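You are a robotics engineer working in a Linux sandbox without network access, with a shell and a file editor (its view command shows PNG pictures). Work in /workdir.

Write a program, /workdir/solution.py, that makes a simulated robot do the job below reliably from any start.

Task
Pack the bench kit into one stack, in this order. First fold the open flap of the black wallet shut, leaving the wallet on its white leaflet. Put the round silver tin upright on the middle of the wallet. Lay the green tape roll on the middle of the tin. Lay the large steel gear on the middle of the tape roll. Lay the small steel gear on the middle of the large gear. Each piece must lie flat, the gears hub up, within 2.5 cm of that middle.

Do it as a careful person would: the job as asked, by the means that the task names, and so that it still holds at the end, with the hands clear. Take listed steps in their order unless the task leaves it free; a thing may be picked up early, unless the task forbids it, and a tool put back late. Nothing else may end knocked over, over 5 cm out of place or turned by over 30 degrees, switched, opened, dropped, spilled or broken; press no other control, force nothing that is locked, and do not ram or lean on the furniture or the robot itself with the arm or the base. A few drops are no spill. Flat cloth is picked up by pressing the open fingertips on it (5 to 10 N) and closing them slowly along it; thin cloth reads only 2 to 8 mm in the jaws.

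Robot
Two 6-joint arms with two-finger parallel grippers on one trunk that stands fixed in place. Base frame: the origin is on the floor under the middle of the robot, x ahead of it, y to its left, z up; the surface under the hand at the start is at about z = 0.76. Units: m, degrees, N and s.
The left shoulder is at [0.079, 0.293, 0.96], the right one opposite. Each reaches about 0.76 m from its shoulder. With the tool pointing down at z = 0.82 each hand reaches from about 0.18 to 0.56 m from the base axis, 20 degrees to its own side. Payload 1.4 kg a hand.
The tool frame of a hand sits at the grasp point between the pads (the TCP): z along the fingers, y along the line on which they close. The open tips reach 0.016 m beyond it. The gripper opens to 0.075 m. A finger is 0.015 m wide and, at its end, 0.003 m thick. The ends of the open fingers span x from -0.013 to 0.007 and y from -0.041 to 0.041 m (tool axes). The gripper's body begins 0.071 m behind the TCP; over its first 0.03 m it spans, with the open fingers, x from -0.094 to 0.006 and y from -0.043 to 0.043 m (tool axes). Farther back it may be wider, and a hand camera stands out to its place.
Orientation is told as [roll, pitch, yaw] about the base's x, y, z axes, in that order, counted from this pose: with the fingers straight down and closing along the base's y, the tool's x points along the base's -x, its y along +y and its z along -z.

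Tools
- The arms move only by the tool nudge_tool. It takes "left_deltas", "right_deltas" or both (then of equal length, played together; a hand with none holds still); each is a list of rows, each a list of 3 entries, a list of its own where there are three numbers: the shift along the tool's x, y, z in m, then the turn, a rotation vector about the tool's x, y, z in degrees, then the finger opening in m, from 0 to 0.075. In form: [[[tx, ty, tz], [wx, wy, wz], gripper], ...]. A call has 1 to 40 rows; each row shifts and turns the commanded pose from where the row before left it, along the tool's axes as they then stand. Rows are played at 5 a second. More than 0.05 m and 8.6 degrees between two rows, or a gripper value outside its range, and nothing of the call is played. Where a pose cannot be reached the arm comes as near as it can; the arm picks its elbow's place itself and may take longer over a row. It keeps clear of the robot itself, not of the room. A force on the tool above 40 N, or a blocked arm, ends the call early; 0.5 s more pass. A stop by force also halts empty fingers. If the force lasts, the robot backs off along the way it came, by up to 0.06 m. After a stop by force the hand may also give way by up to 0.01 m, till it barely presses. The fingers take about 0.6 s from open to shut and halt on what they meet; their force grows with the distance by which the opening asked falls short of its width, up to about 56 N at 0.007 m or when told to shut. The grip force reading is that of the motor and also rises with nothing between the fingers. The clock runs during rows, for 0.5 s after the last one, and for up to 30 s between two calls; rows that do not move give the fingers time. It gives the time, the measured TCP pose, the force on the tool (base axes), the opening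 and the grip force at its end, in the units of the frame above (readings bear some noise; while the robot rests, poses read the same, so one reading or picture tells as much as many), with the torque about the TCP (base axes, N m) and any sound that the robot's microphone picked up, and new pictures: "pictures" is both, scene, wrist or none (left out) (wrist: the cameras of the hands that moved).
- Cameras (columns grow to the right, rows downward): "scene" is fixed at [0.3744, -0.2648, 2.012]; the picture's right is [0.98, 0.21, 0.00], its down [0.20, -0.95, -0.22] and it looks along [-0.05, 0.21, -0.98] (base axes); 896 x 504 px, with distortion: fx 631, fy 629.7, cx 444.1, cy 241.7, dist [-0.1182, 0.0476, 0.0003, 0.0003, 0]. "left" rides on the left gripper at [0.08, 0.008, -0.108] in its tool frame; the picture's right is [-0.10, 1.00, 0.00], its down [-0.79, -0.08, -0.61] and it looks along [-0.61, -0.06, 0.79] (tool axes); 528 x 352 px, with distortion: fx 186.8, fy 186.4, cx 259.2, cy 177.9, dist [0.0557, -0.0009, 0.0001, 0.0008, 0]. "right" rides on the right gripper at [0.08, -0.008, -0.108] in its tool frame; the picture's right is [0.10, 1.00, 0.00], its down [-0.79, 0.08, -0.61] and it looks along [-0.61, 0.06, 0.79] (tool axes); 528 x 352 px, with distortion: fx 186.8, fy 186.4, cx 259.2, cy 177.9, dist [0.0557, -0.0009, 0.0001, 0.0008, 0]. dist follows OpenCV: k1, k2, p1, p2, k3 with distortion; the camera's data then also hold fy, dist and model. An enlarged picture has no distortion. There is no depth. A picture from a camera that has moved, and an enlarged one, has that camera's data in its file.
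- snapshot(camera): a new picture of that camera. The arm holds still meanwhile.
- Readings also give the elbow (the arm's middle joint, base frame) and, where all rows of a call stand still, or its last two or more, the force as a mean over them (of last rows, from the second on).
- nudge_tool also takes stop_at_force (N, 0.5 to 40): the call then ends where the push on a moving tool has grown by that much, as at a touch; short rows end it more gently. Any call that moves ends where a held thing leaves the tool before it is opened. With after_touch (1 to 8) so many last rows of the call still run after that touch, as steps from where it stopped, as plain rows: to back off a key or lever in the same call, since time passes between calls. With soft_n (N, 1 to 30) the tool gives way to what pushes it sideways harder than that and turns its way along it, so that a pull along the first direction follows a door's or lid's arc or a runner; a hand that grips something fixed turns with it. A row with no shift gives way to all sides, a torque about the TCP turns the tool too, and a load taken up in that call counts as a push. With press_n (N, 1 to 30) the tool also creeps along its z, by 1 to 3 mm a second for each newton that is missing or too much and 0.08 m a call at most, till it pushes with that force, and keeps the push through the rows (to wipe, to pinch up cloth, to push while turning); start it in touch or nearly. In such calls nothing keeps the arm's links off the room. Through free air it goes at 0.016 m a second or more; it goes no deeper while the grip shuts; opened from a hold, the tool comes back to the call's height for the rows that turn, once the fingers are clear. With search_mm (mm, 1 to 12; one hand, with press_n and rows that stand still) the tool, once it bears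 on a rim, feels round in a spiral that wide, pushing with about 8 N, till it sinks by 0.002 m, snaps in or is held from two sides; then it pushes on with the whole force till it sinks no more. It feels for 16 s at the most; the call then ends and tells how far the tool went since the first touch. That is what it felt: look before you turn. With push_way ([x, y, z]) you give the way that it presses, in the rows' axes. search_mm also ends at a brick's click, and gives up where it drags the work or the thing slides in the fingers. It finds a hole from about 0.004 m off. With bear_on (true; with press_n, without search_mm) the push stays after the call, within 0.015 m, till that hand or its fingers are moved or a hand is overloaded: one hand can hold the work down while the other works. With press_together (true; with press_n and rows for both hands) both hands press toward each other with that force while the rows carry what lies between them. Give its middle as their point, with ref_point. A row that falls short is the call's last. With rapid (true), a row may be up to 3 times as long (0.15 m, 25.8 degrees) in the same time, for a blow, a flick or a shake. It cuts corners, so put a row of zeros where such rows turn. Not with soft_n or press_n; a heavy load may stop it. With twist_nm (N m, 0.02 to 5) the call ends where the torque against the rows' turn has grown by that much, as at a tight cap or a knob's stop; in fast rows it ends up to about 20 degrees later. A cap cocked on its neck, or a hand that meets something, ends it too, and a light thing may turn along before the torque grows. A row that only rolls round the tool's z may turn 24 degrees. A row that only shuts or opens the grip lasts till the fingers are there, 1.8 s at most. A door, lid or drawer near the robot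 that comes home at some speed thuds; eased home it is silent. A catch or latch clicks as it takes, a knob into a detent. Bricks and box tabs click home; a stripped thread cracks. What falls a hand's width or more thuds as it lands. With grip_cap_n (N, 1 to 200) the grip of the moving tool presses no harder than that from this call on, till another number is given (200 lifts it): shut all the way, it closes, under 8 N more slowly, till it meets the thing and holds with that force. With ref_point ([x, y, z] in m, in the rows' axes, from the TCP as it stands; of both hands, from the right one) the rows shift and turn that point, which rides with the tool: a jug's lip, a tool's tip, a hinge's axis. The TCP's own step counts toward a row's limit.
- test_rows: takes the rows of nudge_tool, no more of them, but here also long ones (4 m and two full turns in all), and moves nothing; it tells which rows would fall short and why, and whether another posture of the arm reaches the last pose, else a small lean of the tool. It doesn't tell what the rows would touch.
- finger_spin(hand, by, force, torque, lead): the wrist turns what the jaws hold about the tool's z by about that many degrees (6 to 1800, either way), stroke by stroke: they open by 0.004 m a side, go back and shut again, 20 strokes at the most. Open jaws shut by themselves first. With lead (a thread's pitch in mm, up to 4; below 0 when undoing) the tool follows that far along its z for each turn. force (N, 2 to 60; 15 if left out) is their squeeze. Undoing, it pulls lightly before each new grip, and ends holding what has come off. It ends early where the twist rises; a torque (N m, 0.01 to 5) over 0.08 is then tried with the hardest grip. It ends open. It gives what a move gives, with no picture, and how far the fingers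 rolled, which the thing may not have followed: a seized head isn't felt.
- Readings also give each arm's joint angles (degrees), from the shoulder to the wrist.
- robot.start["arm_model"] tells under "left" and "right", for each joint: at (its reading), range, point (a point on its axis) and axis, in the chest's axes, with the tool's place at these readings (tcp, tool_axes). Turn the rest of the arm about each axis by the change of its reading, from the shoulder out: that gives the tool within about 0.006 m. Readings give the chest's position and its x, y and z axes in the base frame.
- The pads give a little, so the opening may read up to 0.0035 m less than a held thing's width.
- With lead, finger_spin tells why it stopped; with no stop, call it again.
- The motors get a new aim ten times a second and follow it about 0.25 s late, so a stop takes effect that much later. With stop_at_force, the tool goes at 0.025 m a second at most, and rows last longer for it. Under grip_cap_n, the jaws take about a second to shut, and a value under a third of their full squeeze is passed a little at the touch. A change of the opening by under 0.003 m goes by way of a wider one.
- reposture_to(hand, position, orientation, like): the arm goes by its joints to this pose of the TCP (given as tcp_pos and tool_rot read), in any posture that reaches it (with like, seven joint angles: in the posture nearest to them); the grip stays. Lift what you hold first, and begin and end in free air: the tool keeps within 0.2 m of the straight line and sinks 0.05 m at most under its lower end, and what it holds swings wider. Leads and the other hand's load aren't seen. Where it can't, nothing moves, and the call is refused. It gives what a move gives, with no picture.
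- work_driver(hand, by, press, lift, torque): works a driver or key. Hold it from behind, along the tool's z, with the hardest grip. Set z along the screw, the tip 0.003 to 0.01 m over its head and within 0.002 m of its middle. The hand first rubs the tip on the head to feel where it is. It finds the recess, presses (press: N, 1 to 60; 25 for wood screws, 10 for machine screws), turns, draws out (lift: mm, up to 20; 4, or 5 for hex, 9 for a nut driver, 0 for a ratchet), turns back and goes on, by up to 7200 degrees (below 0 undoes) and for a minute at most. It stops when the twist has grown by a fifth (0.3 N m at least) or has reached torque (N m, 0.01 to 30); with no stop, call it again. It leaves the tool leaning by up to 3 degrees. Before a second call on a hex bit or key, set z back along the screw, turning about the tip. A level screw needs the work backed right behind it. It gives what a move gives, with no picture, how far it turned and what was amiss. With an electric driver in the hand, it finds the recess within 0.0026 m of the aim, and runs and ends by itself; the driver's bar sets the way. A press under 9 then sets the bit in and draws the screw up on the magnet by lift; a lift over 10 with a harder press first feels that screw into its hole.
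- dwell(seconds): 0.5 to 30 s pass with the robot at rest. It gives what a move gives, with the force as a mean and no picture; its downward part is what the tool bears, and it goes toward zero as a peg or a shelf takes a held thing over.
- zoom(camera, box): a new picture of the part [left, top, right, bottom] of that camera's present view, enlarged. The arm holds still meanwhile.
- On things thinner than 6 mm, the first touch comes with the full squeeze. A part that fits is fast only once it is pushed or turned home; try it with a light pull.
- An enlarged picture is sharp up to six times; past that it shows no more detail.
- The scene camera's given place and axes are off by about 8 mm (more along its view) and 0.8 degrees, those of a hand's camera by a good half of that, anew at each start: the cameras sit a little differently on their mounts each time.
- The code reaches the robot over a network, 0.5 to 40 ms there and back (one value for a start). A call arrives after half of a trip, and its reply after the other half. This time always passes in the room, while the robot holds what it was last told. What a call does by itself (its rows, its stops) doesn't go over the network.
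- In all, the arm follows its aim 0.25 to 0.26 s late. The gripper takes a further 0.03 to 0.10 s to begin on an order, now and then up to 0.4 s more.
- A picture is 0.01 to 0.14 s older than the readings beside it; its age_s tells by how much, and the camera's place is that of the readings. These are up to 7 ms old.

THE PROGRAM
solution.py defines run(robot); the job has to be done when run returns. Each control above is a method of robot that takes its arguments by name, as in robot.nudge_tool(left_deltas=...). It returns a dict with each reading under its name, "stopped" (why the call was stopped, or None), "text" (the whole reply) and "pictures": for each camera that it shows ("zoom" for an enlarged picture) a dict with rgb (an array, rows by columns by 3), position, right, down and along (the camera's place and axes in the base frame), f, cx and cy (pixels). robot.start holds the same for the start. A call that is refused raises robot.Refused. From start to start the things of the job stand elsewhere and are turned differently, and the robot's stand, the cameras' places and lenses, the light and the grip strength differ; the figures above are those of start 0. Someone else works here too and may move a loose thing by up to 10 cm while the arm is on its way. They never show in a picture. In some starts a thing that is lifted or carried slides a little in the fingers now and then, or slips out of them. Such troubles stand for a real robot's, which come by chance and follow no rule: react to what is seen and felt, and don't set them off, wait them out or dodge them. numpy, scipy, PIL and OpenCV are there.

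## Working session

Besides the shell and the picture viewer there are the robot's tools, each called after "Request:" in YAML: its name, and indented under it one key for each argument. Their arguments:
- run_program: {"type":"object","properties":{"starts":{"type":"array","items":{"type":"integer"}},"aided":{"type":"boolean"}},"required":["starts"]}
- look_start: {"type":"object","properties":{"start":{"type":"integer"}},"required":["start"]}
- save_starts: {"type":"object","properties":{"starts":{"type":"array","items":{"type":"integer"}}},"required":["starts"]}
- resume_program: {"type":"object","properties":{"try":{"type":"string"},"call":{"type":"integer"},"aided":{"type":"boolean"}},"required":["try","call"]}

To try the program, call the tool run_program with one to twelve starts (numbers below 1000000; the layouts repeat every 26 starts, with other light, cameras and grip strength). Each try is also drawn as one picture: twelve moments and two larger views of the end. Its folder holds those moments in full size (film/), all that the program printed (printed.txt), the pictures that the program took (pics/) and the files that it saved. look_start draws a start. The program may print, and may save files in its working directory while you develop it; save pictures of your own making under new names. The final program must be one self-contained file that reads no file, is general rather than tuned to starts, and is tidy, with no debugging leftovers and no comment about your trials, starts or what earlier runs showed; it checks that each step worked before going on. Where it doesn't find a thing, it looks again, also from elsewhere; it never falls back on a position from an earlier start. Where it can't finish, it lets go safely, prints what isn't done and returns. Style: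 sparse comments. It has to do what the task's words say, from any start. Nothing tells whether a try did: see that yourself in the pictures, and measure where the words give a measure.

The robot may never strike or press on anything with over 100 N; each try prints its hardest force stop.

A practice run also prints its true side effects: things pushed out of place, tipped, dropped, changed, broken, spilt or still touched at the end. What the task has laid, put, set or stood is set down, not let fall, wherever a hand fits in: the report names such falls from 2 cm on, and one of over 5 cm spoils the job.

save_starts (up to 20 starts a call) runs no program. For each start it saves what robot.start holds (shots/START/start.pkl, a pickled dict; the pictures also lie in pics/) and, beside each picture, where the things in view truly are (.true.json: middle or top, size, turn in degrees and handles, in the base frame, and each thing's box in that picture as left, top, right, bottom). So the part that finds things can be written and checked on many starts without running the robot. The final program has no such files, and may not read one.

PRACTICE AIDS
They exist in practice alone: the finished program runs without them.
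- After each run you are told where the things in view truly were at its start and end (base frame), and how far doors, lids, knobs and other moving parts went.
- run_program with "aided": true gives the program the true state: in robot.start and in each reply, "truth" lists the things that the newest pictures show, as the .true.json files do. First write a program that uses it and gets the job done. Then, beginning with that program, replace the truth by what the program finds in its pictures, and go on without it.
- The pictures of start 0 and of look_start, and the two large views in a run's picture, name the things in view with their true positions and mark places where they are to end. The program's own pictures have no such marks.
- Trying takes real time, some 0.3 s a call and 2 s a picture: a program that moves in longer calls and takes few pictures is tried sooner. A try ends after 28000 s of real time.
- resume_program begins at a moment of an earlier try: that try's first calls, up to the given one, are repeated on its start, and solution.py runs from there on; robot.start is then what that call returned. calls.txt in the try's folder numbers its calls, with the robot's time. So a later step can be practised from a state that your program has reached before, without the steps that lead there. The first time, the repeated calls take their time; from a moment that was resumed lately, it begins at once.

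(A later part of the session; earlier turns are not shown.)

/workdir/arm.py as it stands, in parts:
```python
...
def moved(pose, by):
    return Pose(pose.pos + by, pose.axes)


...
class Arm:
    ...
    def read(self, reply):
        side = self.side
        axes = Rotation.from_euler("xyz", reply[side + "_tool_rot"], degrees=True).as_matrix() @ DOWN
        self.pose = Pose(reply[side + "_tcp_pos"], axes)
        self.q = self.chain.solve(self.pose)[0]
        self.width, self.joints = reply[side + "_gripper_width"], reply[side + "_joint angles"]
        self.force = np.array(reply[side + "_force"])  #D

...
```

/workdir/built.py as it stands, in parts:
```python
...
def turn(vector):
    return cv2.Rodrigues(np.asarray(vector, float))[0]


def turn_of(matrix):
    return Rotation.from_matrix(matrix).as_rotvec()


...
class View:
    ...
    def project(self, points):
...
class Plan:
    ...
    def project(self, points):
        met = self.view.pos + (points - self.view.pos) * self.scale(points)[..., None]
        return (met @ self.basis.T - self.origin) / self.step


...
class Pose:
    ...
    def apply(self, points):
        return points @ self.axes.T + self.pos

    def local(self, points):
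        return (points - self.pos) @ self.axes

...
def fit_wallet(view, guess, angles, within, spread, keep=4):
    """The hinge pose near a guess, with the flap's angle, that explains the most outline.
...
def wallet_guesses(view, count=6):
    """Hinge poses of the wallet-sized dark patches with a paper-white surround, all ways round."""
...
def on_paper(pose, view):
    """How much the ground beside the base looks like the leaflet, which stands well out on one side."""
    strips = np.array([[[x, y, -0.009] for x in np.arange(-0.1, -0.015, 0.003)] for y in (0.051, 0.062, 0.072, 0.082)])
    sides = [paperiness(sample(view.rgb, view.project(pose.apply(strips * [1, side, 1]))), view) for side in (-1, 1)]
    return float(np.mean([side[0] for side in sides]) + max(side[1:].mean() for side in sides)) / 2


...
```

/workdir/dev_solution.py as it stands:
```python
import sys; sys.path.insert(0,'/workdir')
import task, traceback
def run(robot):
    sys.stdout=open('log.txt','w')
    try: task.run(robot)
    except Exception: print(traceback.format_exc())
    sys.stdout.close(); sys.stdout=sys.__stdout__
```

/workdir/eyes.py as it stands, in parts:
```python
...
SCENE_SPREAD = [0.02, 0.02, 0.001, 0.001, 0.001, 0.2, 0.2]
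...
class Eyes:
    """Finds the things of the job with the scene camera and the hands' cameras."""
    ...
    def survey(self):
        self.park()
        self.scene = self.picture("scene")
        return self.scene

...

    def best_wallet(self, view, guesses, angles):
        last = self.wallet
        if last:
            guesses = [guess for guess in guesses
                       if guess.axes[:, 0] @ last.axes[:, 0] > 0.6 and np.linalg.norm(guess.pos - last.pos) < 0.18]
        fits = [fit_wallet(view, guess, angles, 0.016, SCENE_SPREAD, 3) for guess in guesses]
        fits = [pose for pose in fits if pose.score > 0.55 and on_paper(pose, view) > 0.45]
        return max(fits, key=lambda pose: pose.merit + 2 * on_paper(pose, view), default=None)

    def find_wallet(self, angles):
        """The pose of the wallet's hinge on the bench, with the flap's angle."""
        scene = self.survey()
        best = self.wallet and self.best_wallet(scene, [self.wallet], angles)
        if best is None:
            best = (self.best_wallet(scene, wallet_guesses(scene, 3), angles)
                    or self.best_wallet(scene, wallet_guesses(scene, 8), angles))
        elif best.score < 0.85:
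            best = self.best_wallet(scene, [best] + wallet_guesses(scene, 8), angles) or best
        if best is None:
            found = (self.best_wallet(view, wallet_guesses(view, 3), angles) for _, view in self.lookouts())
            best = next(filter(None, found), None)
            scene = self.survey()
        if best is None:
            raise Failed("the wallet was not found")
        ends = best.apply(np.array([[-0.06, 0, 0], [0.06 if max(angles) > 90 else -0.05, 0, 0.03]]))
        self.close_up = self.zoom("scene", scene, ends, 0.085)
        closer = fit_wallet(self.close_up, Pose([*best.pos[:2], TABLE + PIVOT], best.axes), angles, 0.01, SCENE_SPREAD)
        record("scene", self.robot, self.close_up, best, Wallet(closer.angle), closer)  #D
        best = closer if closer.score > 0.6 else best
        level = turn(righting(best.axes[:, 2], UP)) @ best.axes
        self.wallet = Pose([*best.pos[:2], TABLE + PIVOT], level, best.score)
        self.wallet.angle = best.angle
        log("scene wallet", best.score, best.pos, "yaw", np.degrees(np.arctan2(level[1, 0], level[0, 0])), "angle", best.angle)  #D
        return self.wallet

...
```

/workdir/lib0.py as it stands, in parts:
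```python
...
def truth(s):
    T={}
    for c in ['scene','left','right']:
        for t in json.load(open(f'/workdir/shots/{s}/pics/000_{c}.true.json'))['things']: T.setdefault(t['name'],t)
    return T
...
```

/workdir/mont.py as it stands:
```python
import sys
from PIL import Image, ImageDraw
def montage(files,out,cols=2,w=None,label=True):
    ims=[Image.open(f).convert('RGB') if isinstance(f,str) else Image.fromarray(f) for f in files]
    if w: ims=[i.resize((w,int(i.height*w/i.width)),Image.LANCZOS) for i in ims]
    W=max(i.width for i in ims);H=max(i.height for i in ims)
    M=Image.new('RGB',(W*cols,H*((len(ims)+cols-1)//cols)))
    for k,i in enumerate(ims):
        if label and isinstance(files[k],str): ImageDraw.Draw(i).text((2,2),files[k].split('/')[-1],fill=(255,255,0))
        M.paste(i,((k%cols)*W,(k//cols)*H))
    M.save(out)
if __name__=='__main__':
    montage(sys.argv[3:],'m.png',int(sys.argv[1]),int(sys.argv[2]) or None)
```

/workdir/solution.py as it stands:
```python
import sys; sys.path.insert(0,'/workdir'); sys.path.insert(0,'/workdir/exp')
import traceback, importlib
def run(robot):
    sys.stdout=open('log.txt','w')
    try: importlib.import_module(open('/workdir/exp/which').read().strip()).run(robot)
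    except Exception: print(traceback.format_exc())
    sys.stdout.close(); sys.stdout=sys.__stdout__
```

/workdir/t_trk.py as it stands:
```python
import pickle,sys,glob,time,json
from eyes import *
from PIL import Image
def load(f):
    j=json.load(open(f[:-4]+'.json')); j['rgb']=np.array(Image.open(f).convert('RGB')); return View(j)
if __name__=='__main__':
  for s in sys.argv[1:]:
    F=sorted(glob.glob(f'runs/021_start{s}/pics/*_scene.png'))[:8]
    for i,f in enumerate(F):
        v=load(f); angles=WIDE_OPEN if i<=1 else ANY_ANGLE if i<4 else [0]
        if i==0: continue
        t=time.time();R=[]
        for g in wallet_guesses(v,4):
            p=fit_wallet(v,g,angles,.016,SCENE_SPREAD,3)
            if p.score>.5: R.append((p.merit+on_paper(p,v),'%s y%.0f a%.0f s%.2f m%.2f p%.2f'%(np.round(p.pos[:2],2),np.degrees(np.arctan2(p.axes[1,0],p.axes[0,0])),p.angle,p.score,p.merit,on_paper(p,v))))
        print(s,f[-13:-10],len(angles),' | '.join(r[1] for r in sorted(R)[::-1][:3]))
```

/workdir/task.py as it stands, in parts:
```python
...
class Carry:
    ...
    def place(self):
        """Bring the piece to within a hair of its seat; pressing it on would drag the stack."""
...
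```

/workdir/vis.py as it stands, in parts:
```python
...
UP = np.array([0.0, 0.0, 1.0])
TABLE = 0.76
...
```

```bash
cd /workdir && sed 's/^rng=.*/task.CRAMPED=[3,12,24],[18,4,0]/' t_grip.py > /tmp/t_grip_old.py && PYTHONPATH=. python3 /tmp/t_grip_old.py 4 11 12 13 20 1; cat t_view.py | head -50; grep -h PLAN runs/038_start143/log.txt; sed -n '/class Ground/,/^class\|^def /p' fold.py
```

```text
from fold import *
from lib0 import start,truth
from t_trk import load
import time,sys,glob
np.set_printoptions(precision=3,suppress=True,linewidth=200)
class R: pass
class G:
    def risk(self,p): return 0.
    def loom(self,p): return 0.
def bench(n):
    for m in (n,n+26):
        if m>=40: continue
        T=truth(m)
        if 'measuring jug' in T and n!=6: return Pose(np.r_[T['measuring jug']['centre'][:2],0])
        if 'stepper tester' in T and n!=6: return Pose(np.r_[np.array(T['stepper tester']['centre'][:2])+[-.21,-.3],0])
        k='brass-pinion round stepper motor'
        if k in T:
            A=turn(np.radians(T[k]['yaw']+146)*UP); return Pose(np.r_[T[k]['centre'][:2],0]+A@[-.202,-.703,0],A)
    return Pose([.44,-.53,0])
def limb(arm,pose):
    c=arm.chain;q=c.solve(pose)[0];P=Pose([0,0,0]);pts=[]
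    for axis,point,angle in zip(c.axes,c.points,q-c.zero):
        pts.append(P.apply(point)); s=turn(axis*angle); P=P@Pose(point-s@point,s)
    return np.vstack([np.linspace(pts[2],pts[3],10),np.linspace(pts[3],pts[4],4)])
def gap(B,pts):
    L=B.local(pts); jug=np.hypot(np.maximum(np.hypot(L[:,0],L[:,1]-.02)-.085,0),np.maximum(L[:,2]-.956,0))
    bath=np.linalg.norm(np.maximum(np.abs(L-[.26,0.03,.76])-[.1,.14,.17],0),axis=1)
    return np.array([jug.min(),bath.min()])
def clearance(B,arm,poses):
    return np.round(np.min([np.minimum(gap(B,p.apply(hand_points(OPEN))),gap(B,limb(arm,p))-.035) for p in poses],0)*1e3).astype(int)
def parked(n):
    for d in sorted(glob.glob(f'runs/02[1-57-9]_start{n}')+glob.glob(f'runs/0[3-9]?_start{n}'))[::-1]:
        f=[x for x in sorted(glob.glob(d+'/pics/*scene.png')) if not x.split('/')[-1].startswith('000')]
        if f: return load(f[0])
if __name__=='__main__':
  for n in [int(a) for a in sys.argv[1:]] or range(26):
    r=R();r.start=start(n);T=truth(n);arms=[Arm(r,'left'),Arm(r,'right')]
    if 'wallet flap' not in T: print(n,'no');continue
    y=np.radians(T['wallet']['yaw']);hinge=Pose(T['wallet flap']['pivot'],turn(y*UP));angle=T['wallet flap']['now']
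    for a in arms:
        v=View(r.start['pictures'][a.side]);a.camera=a.pose.inverse()@Pose(v.pos,v.axes)
    t=time.time(); B=bench(n); v=parked(n); g=G()
    if v:
        g=Ground(v,hinge.pos,hinge.pos)
        for x, radius in ((-0.08, 0.075), (-0.04, 0.075), (0, 0.055), (-0.055 * np.cos(np.radians(angle)), 0.05)): g.clear(hinge.apply(np.array([x, 0, 0])), radius)
    s,h,u=plan_fold(arms,hinge,angle,g)
    print(n,'g' if v else '',*s.info.values(),h and h.info,u,end=' ')
    vp=viewpoint(s.arm,hinge@s.entry(angle)[0],hinge,angle,h,g)
    print('      gaps stroke',clearance(B,s.arm,[hinge@p for p in s.entry(angle)]),'view',clearance(B,s.arm,[vp]),'hold',h and clearance(B,arms[s.arm is arms[0]],[hinge@h]),round(time.time()-t,1))
PLAN silver tin left 0.0 39 39
PLAN green tape roll right 0.0 48 48
PLAN large gear right 0.0 39 39
PLAN large gear right 0.0 33 33
PLAN large gear right -60.0 33 33
PLAN small gear right 0.0 30 30
class Ground:
    """Where the scene picture shows anything but bare bench; what is bulky or well off the work may be tall."""

    def __init__(self, view, wallet, spot):
        self.plan = Plan(view, np.array([0.45, 0.0, TABLE + 0.015]), 0.75, 0.003)
        sharp = np.log(self.plan.rgb.astype(np.float32) + 8)
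        colour = blur(sharp, 1.0)
        slope, soft = (np.hypot(*(cv2.Sobel(image.mean(2), -1, a, 1 - a, scale=0.125) for a in (0, 1)))
                       for image in (sharp, colour))
        x, y = np.meshgrid(*(self.plan.origin[:, None] + self.plan.step * np.arange(len(slope))))
        colour -= np.median(colour[(np.hypot(x - 0.45, y) < 0.24) & (slope < 0.02) & self.plan.valid], 0)
        self.busy = ((slope > 0.07) | (colour.mean(2) < -0.7) | (np.ptp(colour, axis=2) > 0.25)).astype(np.uint8)
        faint = self.busy | (soft > 0.028) | (blur(colour[..., 2] - colour[..., 0], 1.5) > 0.085)
        bulky = cv2.morphologyEx(faint, cv2.MORPH_OPEN, cv2.getStructuringElement(cv2.MORPH_ELLIPSE, (23, 23)))
        bulky[(x < 0.28) | (np.hypot(x, y) < 0.38)] = 0
        self.tall = self.without(self.busy.copy(), spot, 0.21, 0.035) + 1.5 * self.without(bulky, wallet, 0.23, 0.035)

    def without(self, cells, centre, radius, fade):
        """Wipe a disc from the cells and give the nearness to those that are left."""
        cell = (centre[:2] - self.plan.origin) / self.plan.step
        cv2.circle(cells, (int(cell[0]), int(cell[1])), int(radius / self.plan.step), 0, -1)
        return np.exp(-(cv2.distanceTransform(1 - cells, cv2.DIST_L2, 3) * self.plan.step / fade) ** 2)

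    def clear(self, centre, radius):
        self.near = self.without(self.busy, centre, radius, 0.015)

    def risk(self, points):
        """Grows with the cluttered area that the points are over, the more the lower they are."""
        points = points[np.argsort(points[:, 2])]
        points = points[np.unique(np.floor(points[:, :2] / 0.015) @ [1, 1000], return_index=True)[1]]
        cells, height = (points[:, :2] - self.plan.origin) / self.plan.step, points[:, 2] - TABLE
        low = np.interp(height, [0.01, 0.025, 0.04, 0.06, 0.075, 0.2], [4, 1.5, 0.6, 0.45, 0.05, 0])
        high = np.interp(height, [0.2, 0.24], [0.5, 0])
        return float(sample(self.near, cells) @ low + sample(self.tall, cells) @ high)


def flap_gap(points):Traceback (most recent call last):
  File "/tmp/t_grip_old.py", line 1, in <module>
    from t_view import *
  File "/workdir/t_view.py", line 1, in <module>
    from fold import *
  File "/workdir/fold.py", line 1, in <module>
    from arm import *
  File "/workdir/arm.py", line 1, in <module>
    from vis import *
  File "/workdir/vis.py", line 6, in <module>
    import cv2
ModuleNotFoundError: No module named 'cv2'
```

```bash
cd /workdir && cp /tmp/t_grip_old.py t_grip_old.py && python3 t_grip_old.py 4 11 12 13 20 1; python3 - <<'EOF'
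from lib0 import truth
T=truth(13)
for k in T:
    if any(n in k for n in ('jug','spur','tape','wallet','tin')): print(k,T[k]['centre'],T[k].get('size'))
EOF
ls runs/038_start143/film
```

```text
4  l+0/27/27  r-15/24/24[ 40 138]  r-15/39/39  l+0/30/30
11  l+0/24/24  r+15/36/36  r+0/36/36[33 26]  r-15/36/36
12  l+45/24/24  r+0/24/24  r+0/45/45[34 36]  l+0/24/24
13  l+0/36/36  r-30/45/45  r+0/39/39[  0 109]  r-30/30/30
20  l+0/36/36  l+60/39/39  r+0/48/48[75 47]  l+15/39/39
1  l+15/48/48  l+15/48/50  r-15/48/54  l+0/48/50
wallet flap [0.545, 0.074, 0.791] None
grease tin [0.43, 0.1, 0.773] [0.069, 0.069, 0.026]
wallet [0.549, -0.03, 0.767] [0.11, 0.088, 0.009]
insulating tape [0.497, -0.258, 0.769] [0.062, 0.062, 0.019]
grease tin lid [0.43, 0.1, 0.784] [0.072, 0.072, 0.008]
large spur gear [0.456, -0.368, 0.768] [0.052, 0.052, 0.016]
small spur gear [0.434, -0.09, 0.768] [0.04, 0.04, 0.016]
00_0s.png
01_22s.png
02_60s.png
03_94s.png
04_124s.png
05_148s.png
06_187s.png
07_220s.png
08_258s.png
09_311s.png
10_374s.png
11_424s.png
```

```bash
cd /workdir && sed -n 60,160p wal.py; grep "scene wallet" runs/045_start145/log.txt runs/045_start114/log.txt runs/045_start157/log.txt | cut -c1-110; ls runs/045_start145/pics/*scene.png runs/045_start114/pics/*scene.png runs/045_start157/pics/*scene.png | tr '\n' ' '
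```

```text
def rate_wallet(shape, pose, view, bare):
    """Score a fit by its edges and, if it is bare, its dark inside; the merit also counts the outline's length."""
    _, uv, normal = drawn(shape, pose, view, view)
    keep = view.inside(uv, 6)
    faces = view.project(pose.apply(np.vstack([slab.apply(shape.face) for slab in shape.slabs])))
    faces = faces[view.inside(faces) & bare]
    pose.angle, pose.merit = shape.angle, 0.0
    if keep.sum() < 30:
        pose.score = 0.0
        return pose
    step = normal[keep] * max(2.0, 0.002 / view.pixel(pose.pos))
    inner, outer = (brightness(view, uv[keep] + k * step) for k in (1, -1))
    pale = (brightness(view, faces) > np.percentile(outer, 75) - 0.3).mean() if len(faces) else 0.0
    pose.score = (pose.score + np.clip((outer - inner) / 0.4, -1, 1).mean()) / 2 - pale
    pose.merit = max(pose.score - 0.45, 0.01 * pose.score) * keep.sum() / 160
    return pose


def unshadowed(view, guess):
    """The view with the brown shadows on the bench lightened, so that they do not pass for grey leather."""
    colour = blur(np.log(view.rgb + np.float32(6)), 1.4)
    warmth = colour[..., 0] - colour[..., 2]
    uv = view.project(guess.apply(Wallet(0).slabs[0].apply(Wallet.face)))
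    uv = uv[view.inside(uv)]
    if len(uv) < 20:
        return view
    light = sample(colour.mean(2), uv)
    own = np.median(sample(warmth, uv)[light <= np.median(light)])
    view = copy(view)
    lift = np.clip((warmth - own - 0.055) / 0.12, 0, 1)[..., None]
    view.rgb = (view.rgb + lift * np.maximum(3 * np.exp(light.min()) + 20 - view.rgb, 0)).clip(0, 255).astype(np.uint8)
    view.edges = edge_field(view.rgb)
    return view


def fit_wallet(view, guess, angles, within, spread, keep=4):
    """The hinge pose near a guess, with the flap's angle, that explains the most outline.

    A single angle is taken as known, and things may then lie on the wallet.
    """
    bare = len(angles) > 1
    view, spread = (unshadowed(view, guess), spread) if bare else (view, spread[:6])
    sight, level = unit(guess.pos - view.pos), spread[2] < 0.003
    plan = Plan(view, guess.pos, within + (0.14 if level else 0.18), 0.0015, UP if level else -sight)
    field = blur(plan.edges(), 1.0)
    found = []
    depths = [0] if level else np.linspace(-0.014, 0.014, 3) if bare or within < 0.01 else np.linspace(-0.033, 0.033, 7)
    for angle, roll, depth in product(angles, (0, -0.07, 0.07), depths):
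        shape, pose = Wallet(angle), Pose(guess.pos + depth * plan.normal, turn(roll * plan.normal) @ guess.axes)
        length = view.inside(drawn(shape, pose, view, view)[1]).sum()
        for value, match in matches(shape, pose, plan, field, within, 1 if level and len(angles) > 3 else 3, 3):
            pan = righting(sight, unit(match.pos - view.pos)) * (0 if level else 0.7)
            found.append((value * length ** 0.7, angle, Pose(match.pos, turn(pan) @ pose.axes)))
    found.sort(key=lambda item: -item[0])
    starts = found[:keep]
    for group in range(6):
        starts += [item for item in found[keep:] if item[1] // 30 == group][:1 + keep // 10]
    fits = [rate_wallet(Wallet(0), Pose(guess.pos, guess.axes), view, bare)] * (not starts)
    for _, angle, pose in starts:
        shape = Wallet(angle)
        pose = refine(shape, pose, view, guess, spread, (5, 4, 3, 2.5, 2, 1.5, 1.2, 1, 0.8))
        fits.append(rate_wallet(shape, pose, view, bare))
    return max(fits, key=lambda pose: pose.merit)


def paperiness(rgb, view):
    """From 0 to 1: how much a colour is bluer than the wooden bench without being much darker."""
    colour = np.log((rgb + 8.0) / view.tint).astype(np.float32)
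    return np.clip(np.minimum((colour[..., 2] - colour[..., 0]) / 0.14, (colour[..., 0] + 0.45) / 0.2), 0, 1)


def wallet_guesses(view, count=6):
    """Hinge poses of the wallet-sized dark patches with a paper-white surround, all ways round."""
    plan = Plan(view, np.array([0.5, 0.0, TABLE + PIVOT]), 0.66, 0.003)
    paper = paperiness(plan.rgb, view)
    light = np.log(np.where(plan.valid, plan.rgb.mean(2) + 8, view.tint.mean())).astype(np.float32)
    x, y = np.meshgrid(*[np.arange(-28, 29) * plan.step] * 2)
    fits, yaws = [], np.radians(np.arange(0, 180, 7.5))
    for yaw in yaws:
        along, across = x * np.cos(yaw) + y * np.sin(yaw), y * np.cos(yaw) - x * np.sin(yaw)
        inner = (np.abs(along) < 0.053) & (np.abs(across) < 0.042)
        rim = (np.abs(along) < 0.063) & (np.abs(across) < 0.053) & ~inner
        inner, rim = (mask / np.float32(mask.sum()) for mask in (inner, rim))
        fits.append(np.clip(cv2.filter2D(light, -1, rim - inner), 0, 0.8) * (0.2 + cv2.filter2D(paper, -1, rim)))
    best, guesses = np.argmax(fits, 0), []
    for _, cell in peaks(np.max(fits, 0), count, 8):
        for yaw in yaws[best[cell[1], cell[0]]] + np.arange(4) * np.pi / 2:
            axes = turn(yaw * UP)
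            guesses.append(Pose(np.r_[plan.origin + cell * plan.step, TABLE + PIVOT] + 0.053 * axes[:, 0], axes))
    return guesses


def on_paper(pose, view):
    """How much the ground beside the base looks like the leaflet, which stands well out on one side."""
    strips = np.array([[[x, y, -0.009] for x in np.arange(-0.1, -0.015, 0.003)] for y in (0.051, 0.062, 0.072, 0.082)])
    sides = [paperiness(sample(view.rgb, view.project(pose.apply(strips * [1, side, 1]))), view) for side in (-1, 1)]
    return float(np.mean([side[0] for side in sides]) + max(side[1:].mean() for side in sides)) / 2
runs/045_start145/log.txt:scene wallet 0.814 [0.623 0.053 0.772] yaw 76.3 angle 144.8
runs/045_start145/log.txt:scene wallet 0.961 [0.625 0.048 0.771] yaw 75.4 angle 45.0
runs/045_start145/log.txt:scene wallet 0.942 [0.623 0.047 0.771] yaw 76.2 angle 10.1
runs/045_start145/log.txt:scene wallet 0.76 [0.625 0.047 0.771] yaw 76.2 angle 0.0
runs/045_start145/log.txt:scene wallet 0.779 [0.625 0.047 0.771] yaw 75.8 angle 0.0
runs/045_start145/log.txt:scene wallet 0.791 [0.625 0.047 0.771] yaw 75.9 angle 0.0
runs/045_start114/log.txt:scene wallet 0.982 [ 0.482 -0.057  0.771] yaw -167.9 angle 154.2
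runs/045_start114/log.txt:scene wallet 0.974 [ 0.497 -0.053  0.771] yaw -164.3 angle 35.7
runs/045_start114/log.txt:scene wallet 0.974 [ 0.495 -0.053  0.771] yaw -164.4 angle 0.0
runs/045_start114/log.txt:scene wallet 0.974 [ 0.495 -0.053  0.771] yaw -164.4 angle 0.0
runs/045_start114/log.txt:scene wallet 0.975 [ 0.495 -0.053  0.771] yaw -164.1 angle 0.0
runs/045_start114/log.txt:scene wallet 0.975 [ 0.495 -0.053  0.771] yaw -164.1 angle 0.0
runs/045_start114/log.txt:scene wallet 0.703 [ 0.532 -0.189  0.771] yaw -179.0 angle 0.0
runs/045_start114/log.txt:scene wallet 0.885 [ 0.533 -0.187  0.771] yaw -179.8 angle 0.0
runs/045_start114/log.txt:scene wallet 0.884 [ 0.533 -0.187  0.771] yaw -179.8 angle 0.0
runs/045_start114/log.txt:scene wallet 0.882 [ 0.533 -0.187  0.771] yaw -179.8 angle 0.0
runs/045_start114/log.txt:scene wallet 0.885 [ 0.533 -0.187  0.771] yaw -179.8 angle 0.0
runs/045_start114/log.txt:scene wallet 0.884 [ 0.533 -0.187  0.771] yaw -179.8 angle 0.0
runs/045_start114/log.txt:scene wallet 0.885 [ 0.533 -0.187  0.771] yaw -179.8 angle 0.0
runs/045_start114/log.txt:scene wallet 0.886 [ 0.533 -0.187  0.771] yaw -179.8 angle 0.0
runs/045_start114/log.txt:scene wallet 0.886 [ 0.533 -0.187  0.771] yaw -179.8 angle 0.0
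runs/045_start114/log.txt:scene wallet 0.887 [ 0.533 -0.187  0.771] yaw -179.8 angle 0.0
runs/045_start114/log.txt:scene wallet 0.884 [ 0.533 -0.187  0.771] yaw -179.8 angle 0.0
runs/045_start157/log.txt:scene wallet 0.934 [ 0.672 -0.036  0.771] yaw -80.8 angle 167.1
runs/045_start157/log.txt:scene wallet 0.973 [ 0.677 -0.041  0.771] yaw -77.6 angle 28.6
runs/045_start157/log.txt:scene wallet 0.963 [ 0.679 -0.039  0.771] yaw -76.5 angle 0.0
runs/045_start157/log.txt:scene wallet 0.958 [ 0.679 -0.039  0.771] yaw -76.5 angle 0.0
runs/045_start157/log.txt:scene wallet 0.94 [ 0.681 -0.038  0.771] yaw -75.6 angle 0.0
runs/045_start157/log.txt:scene wallet 0.908 [ 0.681 -0.038  0.771] yaw -75.7 angle 0.0
runs/045_start157/log.txt:scene wallet 0.908 [ 0.681 -0.038  0.771] yaw -75.7 angle 0.0
runs/045_start157/log.txt:scene wallet 0.953 [ 0.679 -0.037  0.771] yaw -74.3 angle 0.0
runs/045_start157/log.txt:scene wallet 0.945 [ 0.619 -0.046  0.771] yaw -74.0 angle 0.0
runs/045_start114/pics/000_scene.png runs/045_start114/pics/009_scene.png runs/045_start114/pics/099_scene.png runs/045_start114/pics/138_scene.png runs/045_start114/pics/149_scene.png runs/045_start114/pics/219_scene.png runs/045_start114/pics/269_scene.png runs/045_start114/pics/332_scene.png runs/045_start114/pics/394_scene.png runs/045_start114/pics/456_scene.png runs/045_start114/pics/517_scene.png runs/045_start114/pics/577_scene.png runs/045_start114/pics/637_scene.png runs/045_start114/pics/698_scene.png runs/045_start114/pics/758_scene.png runs/045_start114/pics/819_scene.png runs/045_start114/pics/880_scene.png runs/045_start114/pics/940_scene.png runs/045_start145/pics/000_scene.png runs/045_start145/pics/009_scene.png runs/045_start145/pics/108_scene.png runs/045_start145/pics/144_scene.png runs/045_start145/pics/155_scene.png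 runs/045_start145/pics/209_scene.png runs/045_start145/pics/255_scene.png runs/045_start145/pics/312_scene.png runs/045_start145/pics/355_scene.png runs/045_start145/pics/356_scene.png runs/045_start145/pics/399_scene.png runs/045_start145/pics/400_scene.png runs/045_start145/pics/442_scene.png runs/045_start145/pics/443_scene.png runs/045_start145/pics/486_scene.png runs/045_start145/pics/487_scene.png runs/045_start145/pics/529_scene.png runs/045_start145/pics/530_scene.png runs/045_start145/pics/572_scene.png runs/045_start145/pics/573_scene.png runs/045_start145/pics/615_scene.png runs/045_start145/pics/616_scene.png runs/045_start145/pics/658_scene.png runs/045_start145/pics/659_scene.png runs/045_start145/pics/701_scene.png runs/045_start145/pics/702_scene.png runs/045_start145/pics/744_scene.png runs/045_start145/pics/745_scene.png runs/045_start145/pics/788_scene.png runs/045_start157/pics/000_scene.png runs/045_start157/pics/009_scene.png runs/045_start157/pics/108_scene.png runs/045_start157/pics/146_scene.png runs/045_start157/pics/158_scene.png runs/045_start157/pics/216_scene.png runs/045_start157/pics/261_scene.png runs/045_start157/pics/295_scene.png runs/045_start157/pics/330_scene.png runs/045_start157/pics/382_scene.png 
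```

```bash
cd /workdir && cat > t_w8.py <<'EOF'
from eyes import *
from t_trk import load
np.set_printoptions(precision=3,suppress=True,linewidth=200)
for f,last,yaw in (('045_start145/pics/312',[.625,.047],75.9),('045_start114/pics/269',[.495,-.053],-164.1),('045_start157/pics/382',[.679,-.037],-74.3)):
    v=load(f'runs/{f}_scene.png'); W=Pose([*last,TABLE+PIVOT],turn(np.radians(yaw)*UP))
    print(f)
    G=[moved(W,s*W.axes[:,1]) for s in (0,-.025,.025,-.05,.05,-.075,.075)]+[g for g in wallet_guesses(v,8) if g.axes[:,0]@W.axes[:,0]>0.6 and np.linalg.norm(g.pos-W.pos)<.18]
    for g in G:
        p=fit_wallet(v,g,[0],0.016,SCENE_SPREAD,3)
        print('  ',W.local(g.pos)[:2],'->',W.local(p.apply(MIDDLE))[:2]-MIDDLE[:2],'turn %.0f'%np.degrees(turn_of(p.axes@W.axes.T)[2]),'score %.2f merit %.2f paper %.2f'%(p.score,p.merit,on_paper(p,v)))
EOF
python3 t_w8.py; python3 mont.py 2 896 runs/045_start145/pics/312_scene.png runs/045_start114/pics/269_scene.png
```

```text
045_start145/pics/312
   [0. 0.] -> [-0.013  0.023] turn -4 score 0.30 merit 0.00 paper 0.72
   [-0.    -0.025] -> [-0.011 -0.037] turn 14 score 0.18 merit 0.00 paper 0.05
   [0.    0.025] -> [-0.01   0.039] turn 15 score 0.54 merit 0.09 paper 0.83
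   [ 0.   -0.05] -> [-0.012 -0.043] turn 1 score 0.22 merit 0.00 paper 0.06
   [-0.    0.05] -> [0.    0.047] turn 3 score 0.39 merit 0.00 paper 0.62
   [ 0.    -0.075] -> [-0.002 -0.065] turn -3 score 0.03 merit 0.00 paper 0.28
   [-0.     0.075] -> [-0.002  0.057] turn 8 score 0.11 merit 0.00 paper 0.42
   [-0.103 -0.045] -> [-0.098 -0.064] turn 14 score 0.80 merit 0.38 paper 0.13
   [-0.004  0.033] -> [0.    0.047] turn 2 score 0.39 merit 0.00 paper 0.62
045_start114/pics/269
   [0. 0.] -> [ 0.002 -0.001] turn 0 score 0.97 merit 0.56 paper 0.84
   [-0.    -0.025] -> [ 0.001 -0.017] turn -2 score 0.36 merit 0.00 paper 0.44
   [-0.     0.025] -> [ 0.002 -0.   ] turn 0 score 0.97 merit 0.56 paper 0.84
   [-0.   -0.05] -> [ 0.001 -0.034] turn -1 score 0.19 merit 0.00 paper 0.20
   [0.   0.05] -> [0.001 0.057] turn 1 score 0.26 merit 0.00 paper 0.12
   [ 0.    -0.075] -> [-0.006 -0.091] turn 0 score 0.00 merit 0.00 paper 0.06
   [-0.     0.075] -> [0.001 0.058] turn 1 score 0.26 merit 0.00 paper 0.11
   [0.008 0.127] -> [0.002 0.154] turn -16 score 0.88 merit 0.47 paper 0.74
   [-0.003 -0.003] -> [ 0.002 -0.001] turn 0 score 0.97 merit 0.56 paper 0.84
045_start157/pics/382
   [0. 0.] -> [-0.006 -0.006] turn -5 score 0.19 merit 0.00 paper 0.61
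   [ 0.    -0.025] -> [-0.008 -0.036] turn 0 score 0.40 merit 0.00 paper 0.62
   [-0.     0.025] -> [-0.003  0.037] turn -4 score 0.27 merit 0.00 paper 0.41
   [ 0.   -0.05] -> [-0.008 -0.061] turn 0 score 1.00 merit 0.59 paper 0.64
   [-0.    0.05] -> [-0.002  0.046] turn -4 score 0.11 merit 0.00 paper 0.42
   [ 0.    -0.075] -> [-0.008 -0.061] turn 0 score 1.00 merit 0.59 paper 0.64
   [-0.     0.075] -> [0.001 0.079] turn -5 score 0.19 merit 0.00 paper 0.67
   [ 0.011 -0.056] -> [-0.008 -0.061] turn 0 score 1.00 merit 0.59 paper 0.64
   [-0.072  0.118] -> [-0.084  0.125] turn -16 score 0.47 merit 0.02 paper 0.28
```

View /workdir/m.png

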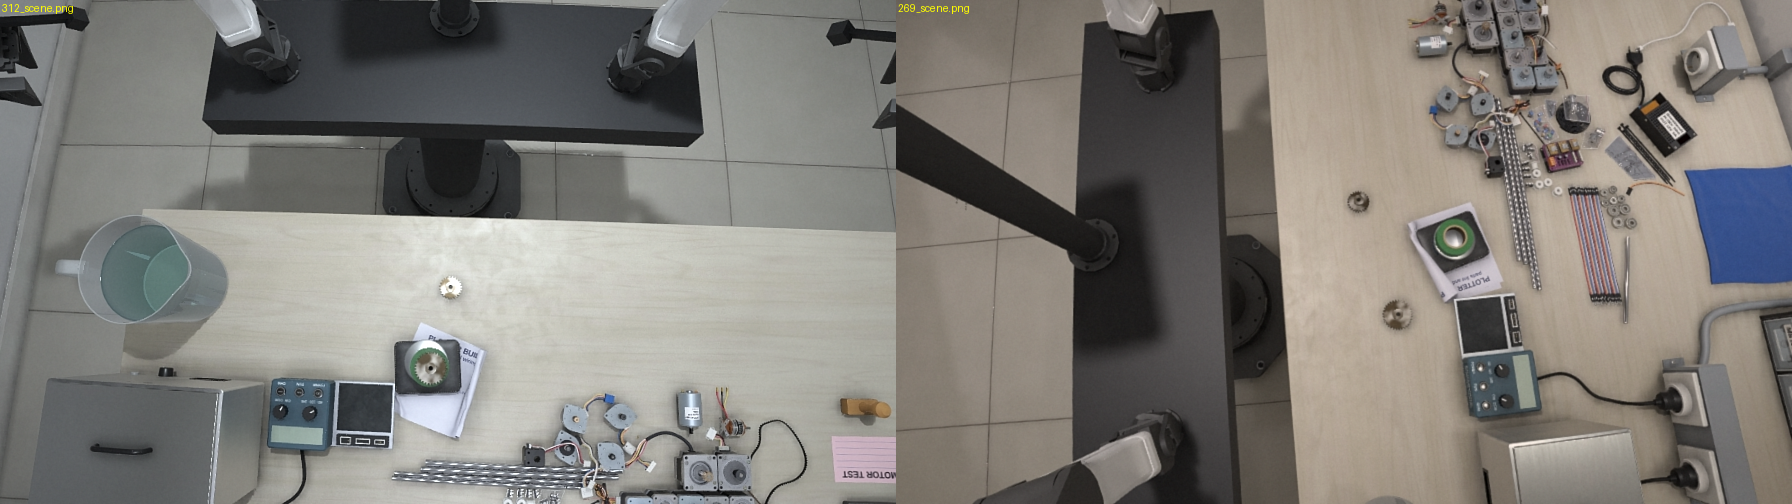

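```bash
cd /workdir && python3 - <<'EOF'
s=open('eyes.py').read()
a=s.index('    def best_wallet(self'); b=s.index('        if best is None:\n            found = ')
s=s[:a]+'''    def best_wallet(self, view, guesses, angles):
        """The best fit; once things may lie on the wallet, a look-alike far from its last place counts for less."""
        last = self.wallet
        if last:
            guesses = [guess for guess in guesses
                       if guess.axes[:, 0] @ last.axes[:, 0] > 0.6 and np.linalg.norm(guess.pos - last.pos) < 0.18]
        fits = [fit_wallet(view, guess, angles, 0.016, SCENE_SPREAD, 3) for guess in guesses]
        fits = [pose for pose in fits if pose.score > 0.55 and on_paper(pose, view) > 0.45]
        return max(fits, default=None, key=lambda pose: pose.merit + 2 * on_paper(pose, view)
                   - (len(angles) == 1 and np.linalg.norm(pose.pos - last.pos) > 0.09))

    def find_wallet(self, angles):
        """The pose of the wallet's hinge on the bench, with the flap's angle."""
        scene, last = self.survey(), self.wallet
        best = self.best_wallet(scene, [last] if last else wallet_guesses(scene, 3), angles)
        if best is None or last and best.score < 0.85:
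            guesses = [best] * (best is not None) + wallet_guesses(scene, 8)
            if len(angles) == 1:
                guesses += [last @ Pose(MIDDLE + [0, slide, 0], turn(spin * UP)) @ Pose(-MIDDLE)
                            for slide, spin in product((-0.05, -0.025, 0.025, 0.05), (-0.25, 0, 0.25))]
            best = self.best_wallet(scene, guesses, angles) or best
'''+s[b:]
open('/tmp/eyes_new.py','w').write(s)
EOF
diff eyes.py /tmp/eyes_new.py; cp /tmp/eyes_new.py eyes.py; cat > t_w8.py <<'EOF'
import eyes,time
from eyes import *
from t_trk import load
np.set_printoptions(precision=3,suppress=True,linewidth=200)
eyes.record=lambda *a:None
for f,last,yaw in (('045_start145/pics/312',[.625,.047],75.9),('045_start145/pics/255',[.625,.047],75.9),('045_start114/pics/332',[.495,-.053],-164.1),('045_start157/pics/382',[.679,-.037],-74.3)):
    v=load(f'runs/{f}_scene.png'); W=Pose([*last,TABLE+PIVOT],turn(np.radians(yaw)*UP))
    E=Eyes(None,[]); E.wallet=W; E.survey=lambda:v; E.zoom=lambda *a:v; t=time.time()
    try: p=E.find_wallet([0])
    except Failed as e: print(f,e); continue
    print(f,W.local(p.apply(MIDDLE))[:2]-MIDDLE[:2],'turn %.0f'%np.degrees(turn_of(p.axes@W.axes.T)[2]),'score %.2f paper %.2f'%(p.score,on_paper(p,v)),'%.1fs'%(time.time()-t))
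EOF
python3 t_w8.py
```

```text
118a119
>         """The best fit; once things may lie on the wallet, a look-alike far from its last place counts for less."""
125c126,127
<         return max(fits, key=lambda pose: pose.merit + 2 * on_paper(pose, view), default=None)
---
>         return max(fits, default=None, key=lambda pose: pose.merit + 2 * on_paper(pose, view)
>                    - (len(angles) == 1 and np.linalg.norm(pose.pos - last.pos) > 0.09))
129,135c131,138
<         scene = self.survey()
<         best = self.wallet and self.best_wallet(scene, [self.wallet], angles)
<         if best is None:
<             best = (self.best_wallet(scene, wallet_guesses(scene, 3), angles)
<                     or self.best_wallet(scene, wallet_guesses(scene, 8), angles))
<         elif best.score < 0.85:
<             best = self.best_wallet(scene, [best] + wallet_guesses(scene, 8), angles) or best
---
>         scene, last = self.survey(), self.wallet
>         best = self.best_wallet(scene, [last] if last else wallet_guesses(scene, 3), angles)
>         if best is None or last and best.score < 0.85:
>             guesses = [best] * (best is not None) + wallet_guesses(scene, 8)
>             if len(angles) == 1:
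>                 guesses += [last @ Pose(MIDDLE + [0, slide, 0], turn(spin * UP)) @ Pose(-MIDDLE)
>                             for slide, spin in product((-0.05, -0.025, 0.025, 0.05), (-0.25, 0, 0.25))]
>             best = self.best_wallet(scene, guesses, angles) or best
045_start145/pics/312 the wallet was not found
scene wallet 0.87 [0.624 0.047 0.771] yaw 76.1 angle 0.0
045_start145/pics/255 [-0.     0.001] turn 0 score 0.87 paper 0.93 0.2s
scene wallet 0.885 [ 0.533 -0.187  0.771] yaw -179.8 angle 0.0
045_start114/pics/332 [0.002 0.154] turn -16 score 0.88 paper 0.75 1.9s
scene wallet 1.0 [ 0.618 -0.046  0.771] yaw -74.1 angle 0.0
045_start157/pics/382 [-0.008 -0.061] turn 0 score 1.00 paper 0.64 2.1s
```

```bash
cd /workdir && cat > t_w9.py <<'EOF'
from eyes import *
from t_trk import load
from t_fit import draw
from PIL import Image
import mont
np.set_printoptions(precision=3,suppress=True,linewidth=200)
ims=[]
for f,last,yaw in (('045_start145/pics/312',[.625,.047],75.9),('045_start114/pics/332',[.495,-.053],-164.1)):
    v=load(f'runs/{f}_scene.png'); W=Pose([*last,TABLE+PIVOT],turn(np.radians(yaw)*UP))
    G=[W @ Pose(MIDDLE + [0, slide, 0], turn(spin * UP)) @ Pose(-MIDDLE) for slide, spin in product((-0.05, -0.025, 0.025, 0.05), (-0.25, 0, 0.25))]+[g for g in wallet_guesses(v,8) if g.axes[:,0]@W.axes[:,0]>0.6 and np.linalg.norm(g.pos-W.pos)<.18]
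    F=sorted([fit_wallet(v,g,[0],0.016,SCENE_SPREAD,3) for g in G],key=lambda p:-p.score)
    for p in F[:5]: print('  ',W.local(p.apply(MIDDLE))[:2]-MIDDLE[:2],'turn %.0f'%np.degrees(turn_of(p.axes@W.axes.T)[2]),'score %.2f merit %.2f paper %.2f'%(p.score,p.merit,on_paper(p,v)))
    u=v.project(W.apply(MIDDLE)).astype(int)
    ims.append(np.array(Image.fromarray(v.rgb).crop((u[0]-90,u[1]-90,u[0]+90,u[1]+90)).resize((720,720),Image.LANCZOS)))
mont.montage(ims,'m.png',2)
EOF
python3 t_w9.py
```

```text
   [-0.098 -0.064] turn 14 score 0.80 merit 0.38 paper 0.13
   [-0.01   0.039] turn 15 score 0.54 merit 0.09 paper 0.83
   [-0.009  0.039] turn 18 score 0.53 merit 0.09 paper 0.83
   [-0.009  0.039] turn 18 score 0.53 merit 0.08 paper 0.83
   [0.    0.047] turn 2 score 0.39 merit 0.00 paper 0.62
   [-0.056 -0.02 ] turn 3 score 0.99 merit 0.57 paper 0.29
   [0.002 0.154] turn -16 score 0.88 merit 0.47 paper 0.75
   [-0.011 -0.018] turn 3 score 0.42 merit 0.00 paper 0.61
   [-0.011 -0.018] turn 2 score 0.42 merit 0.00 paper 0.62
   [-0.01  -0.022] turn -14 score 0.34 merit 0.00 paper 0.61
```

View /workdir/m.png

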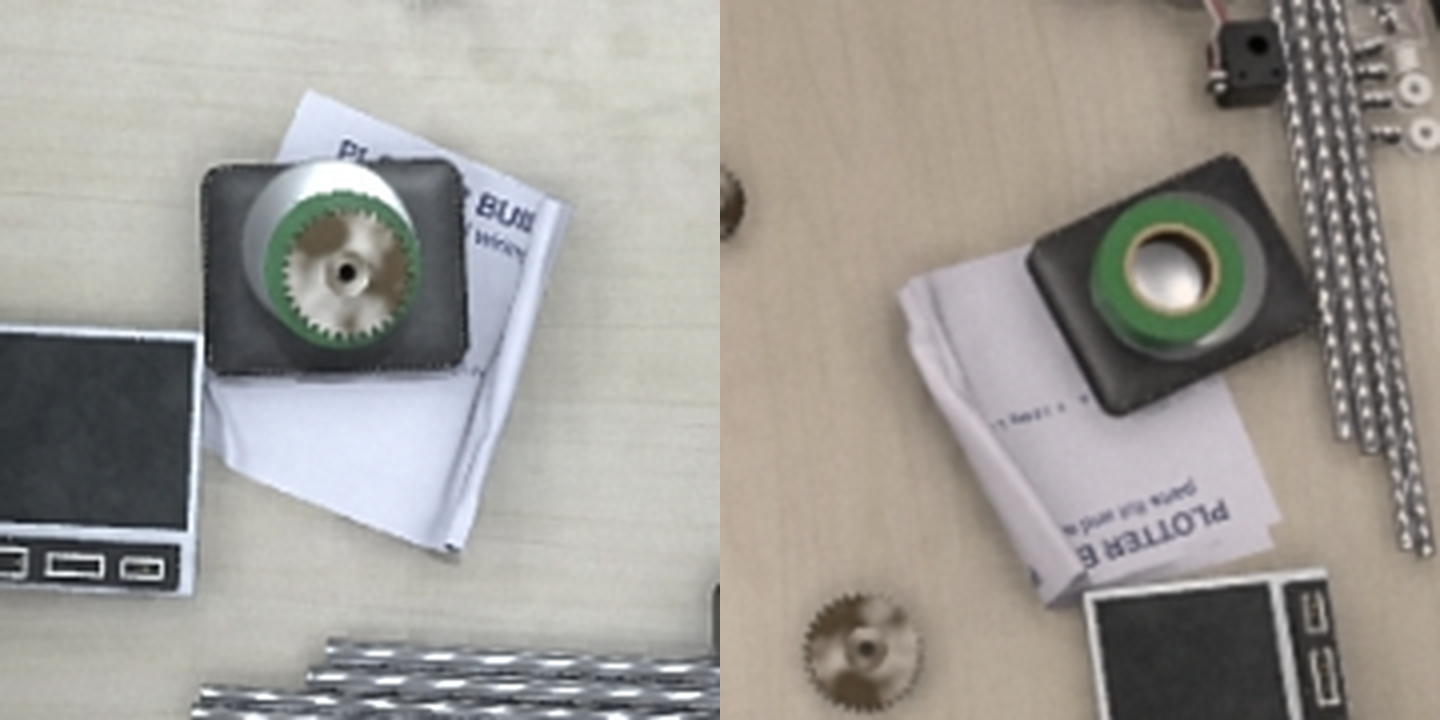

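```bash
cd /workdir && python3 - <<'EOF'
s=open('eyes.py').read()
a=s.index('    def best_wallet(self'); b=s.index('    def find_wallet(')
s=s[:a]+'''    def best_wallet(self, view, guesses, angles):
        """The best fit; a wallet that the stack may hide in part is known by being near its last place."""
        last = self.wallet
        if last:
            guesses = [guess for guess in guesses
                       if guess.axes[:, 0] @ last.axes[:, 0] > 0.6 and np.linalg.norm(guess.pos - last.pos) < 0.18]
        fits = [fit_wallet(view, guess, angles, 0.016, SCENE_SPREAD, 3) for guess in guesses]
        near = [pose for pose in fits if len(angles) == 1 and pose.score > 0.48 and np.linalg.norm(pose.pos - last.pos) < 0.09]
        if near:
            return max(near, key=lambda pose: pose.score)
        fits = [pose for pose in fits if pose.score > 0.55 and on_paper(pose, view) > 0.45]
        return max(fits, key=lambda pose: pose.merit + 2 * on_paper(pose, view), default=None)

'''+s[b:]
open('eyes.py','w').write(s)
EOF
python3 t_w8.py; cp dev_solution.py solution.py; python3 -c "import task"
```

```text
scene wallet 0.537 [0.57  0.048 0.771] yaw 91.3 angle 0.0
045_start145/pics/312 [-0.01   0.039] turn 15 score 0.54 paper 0.83 2.0s
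scene wallet 0.87 [0.624 0.047 0.771] yaw 76.1 angle 0.0
045_start145/pics/255 [-0.     0.001] turn 0 score 0.87 paper 0.93 0.2s
scene wallet 0.993 [ 0.544 -0.021  0.771] yaw -160.9 angle 0.0
045_start114/pics/332 [-0.056 -0.02 ] turn 3 score 0.99 paper 0.29 1.7s
scene wallet 1.0 [ 0.618 -0.046  0.771] yaw -74.1 angle 0.0
045_start157/pics/382 [-0.008 -0.061] turn 0 score 1.00 paper 0.64 1.8s
```

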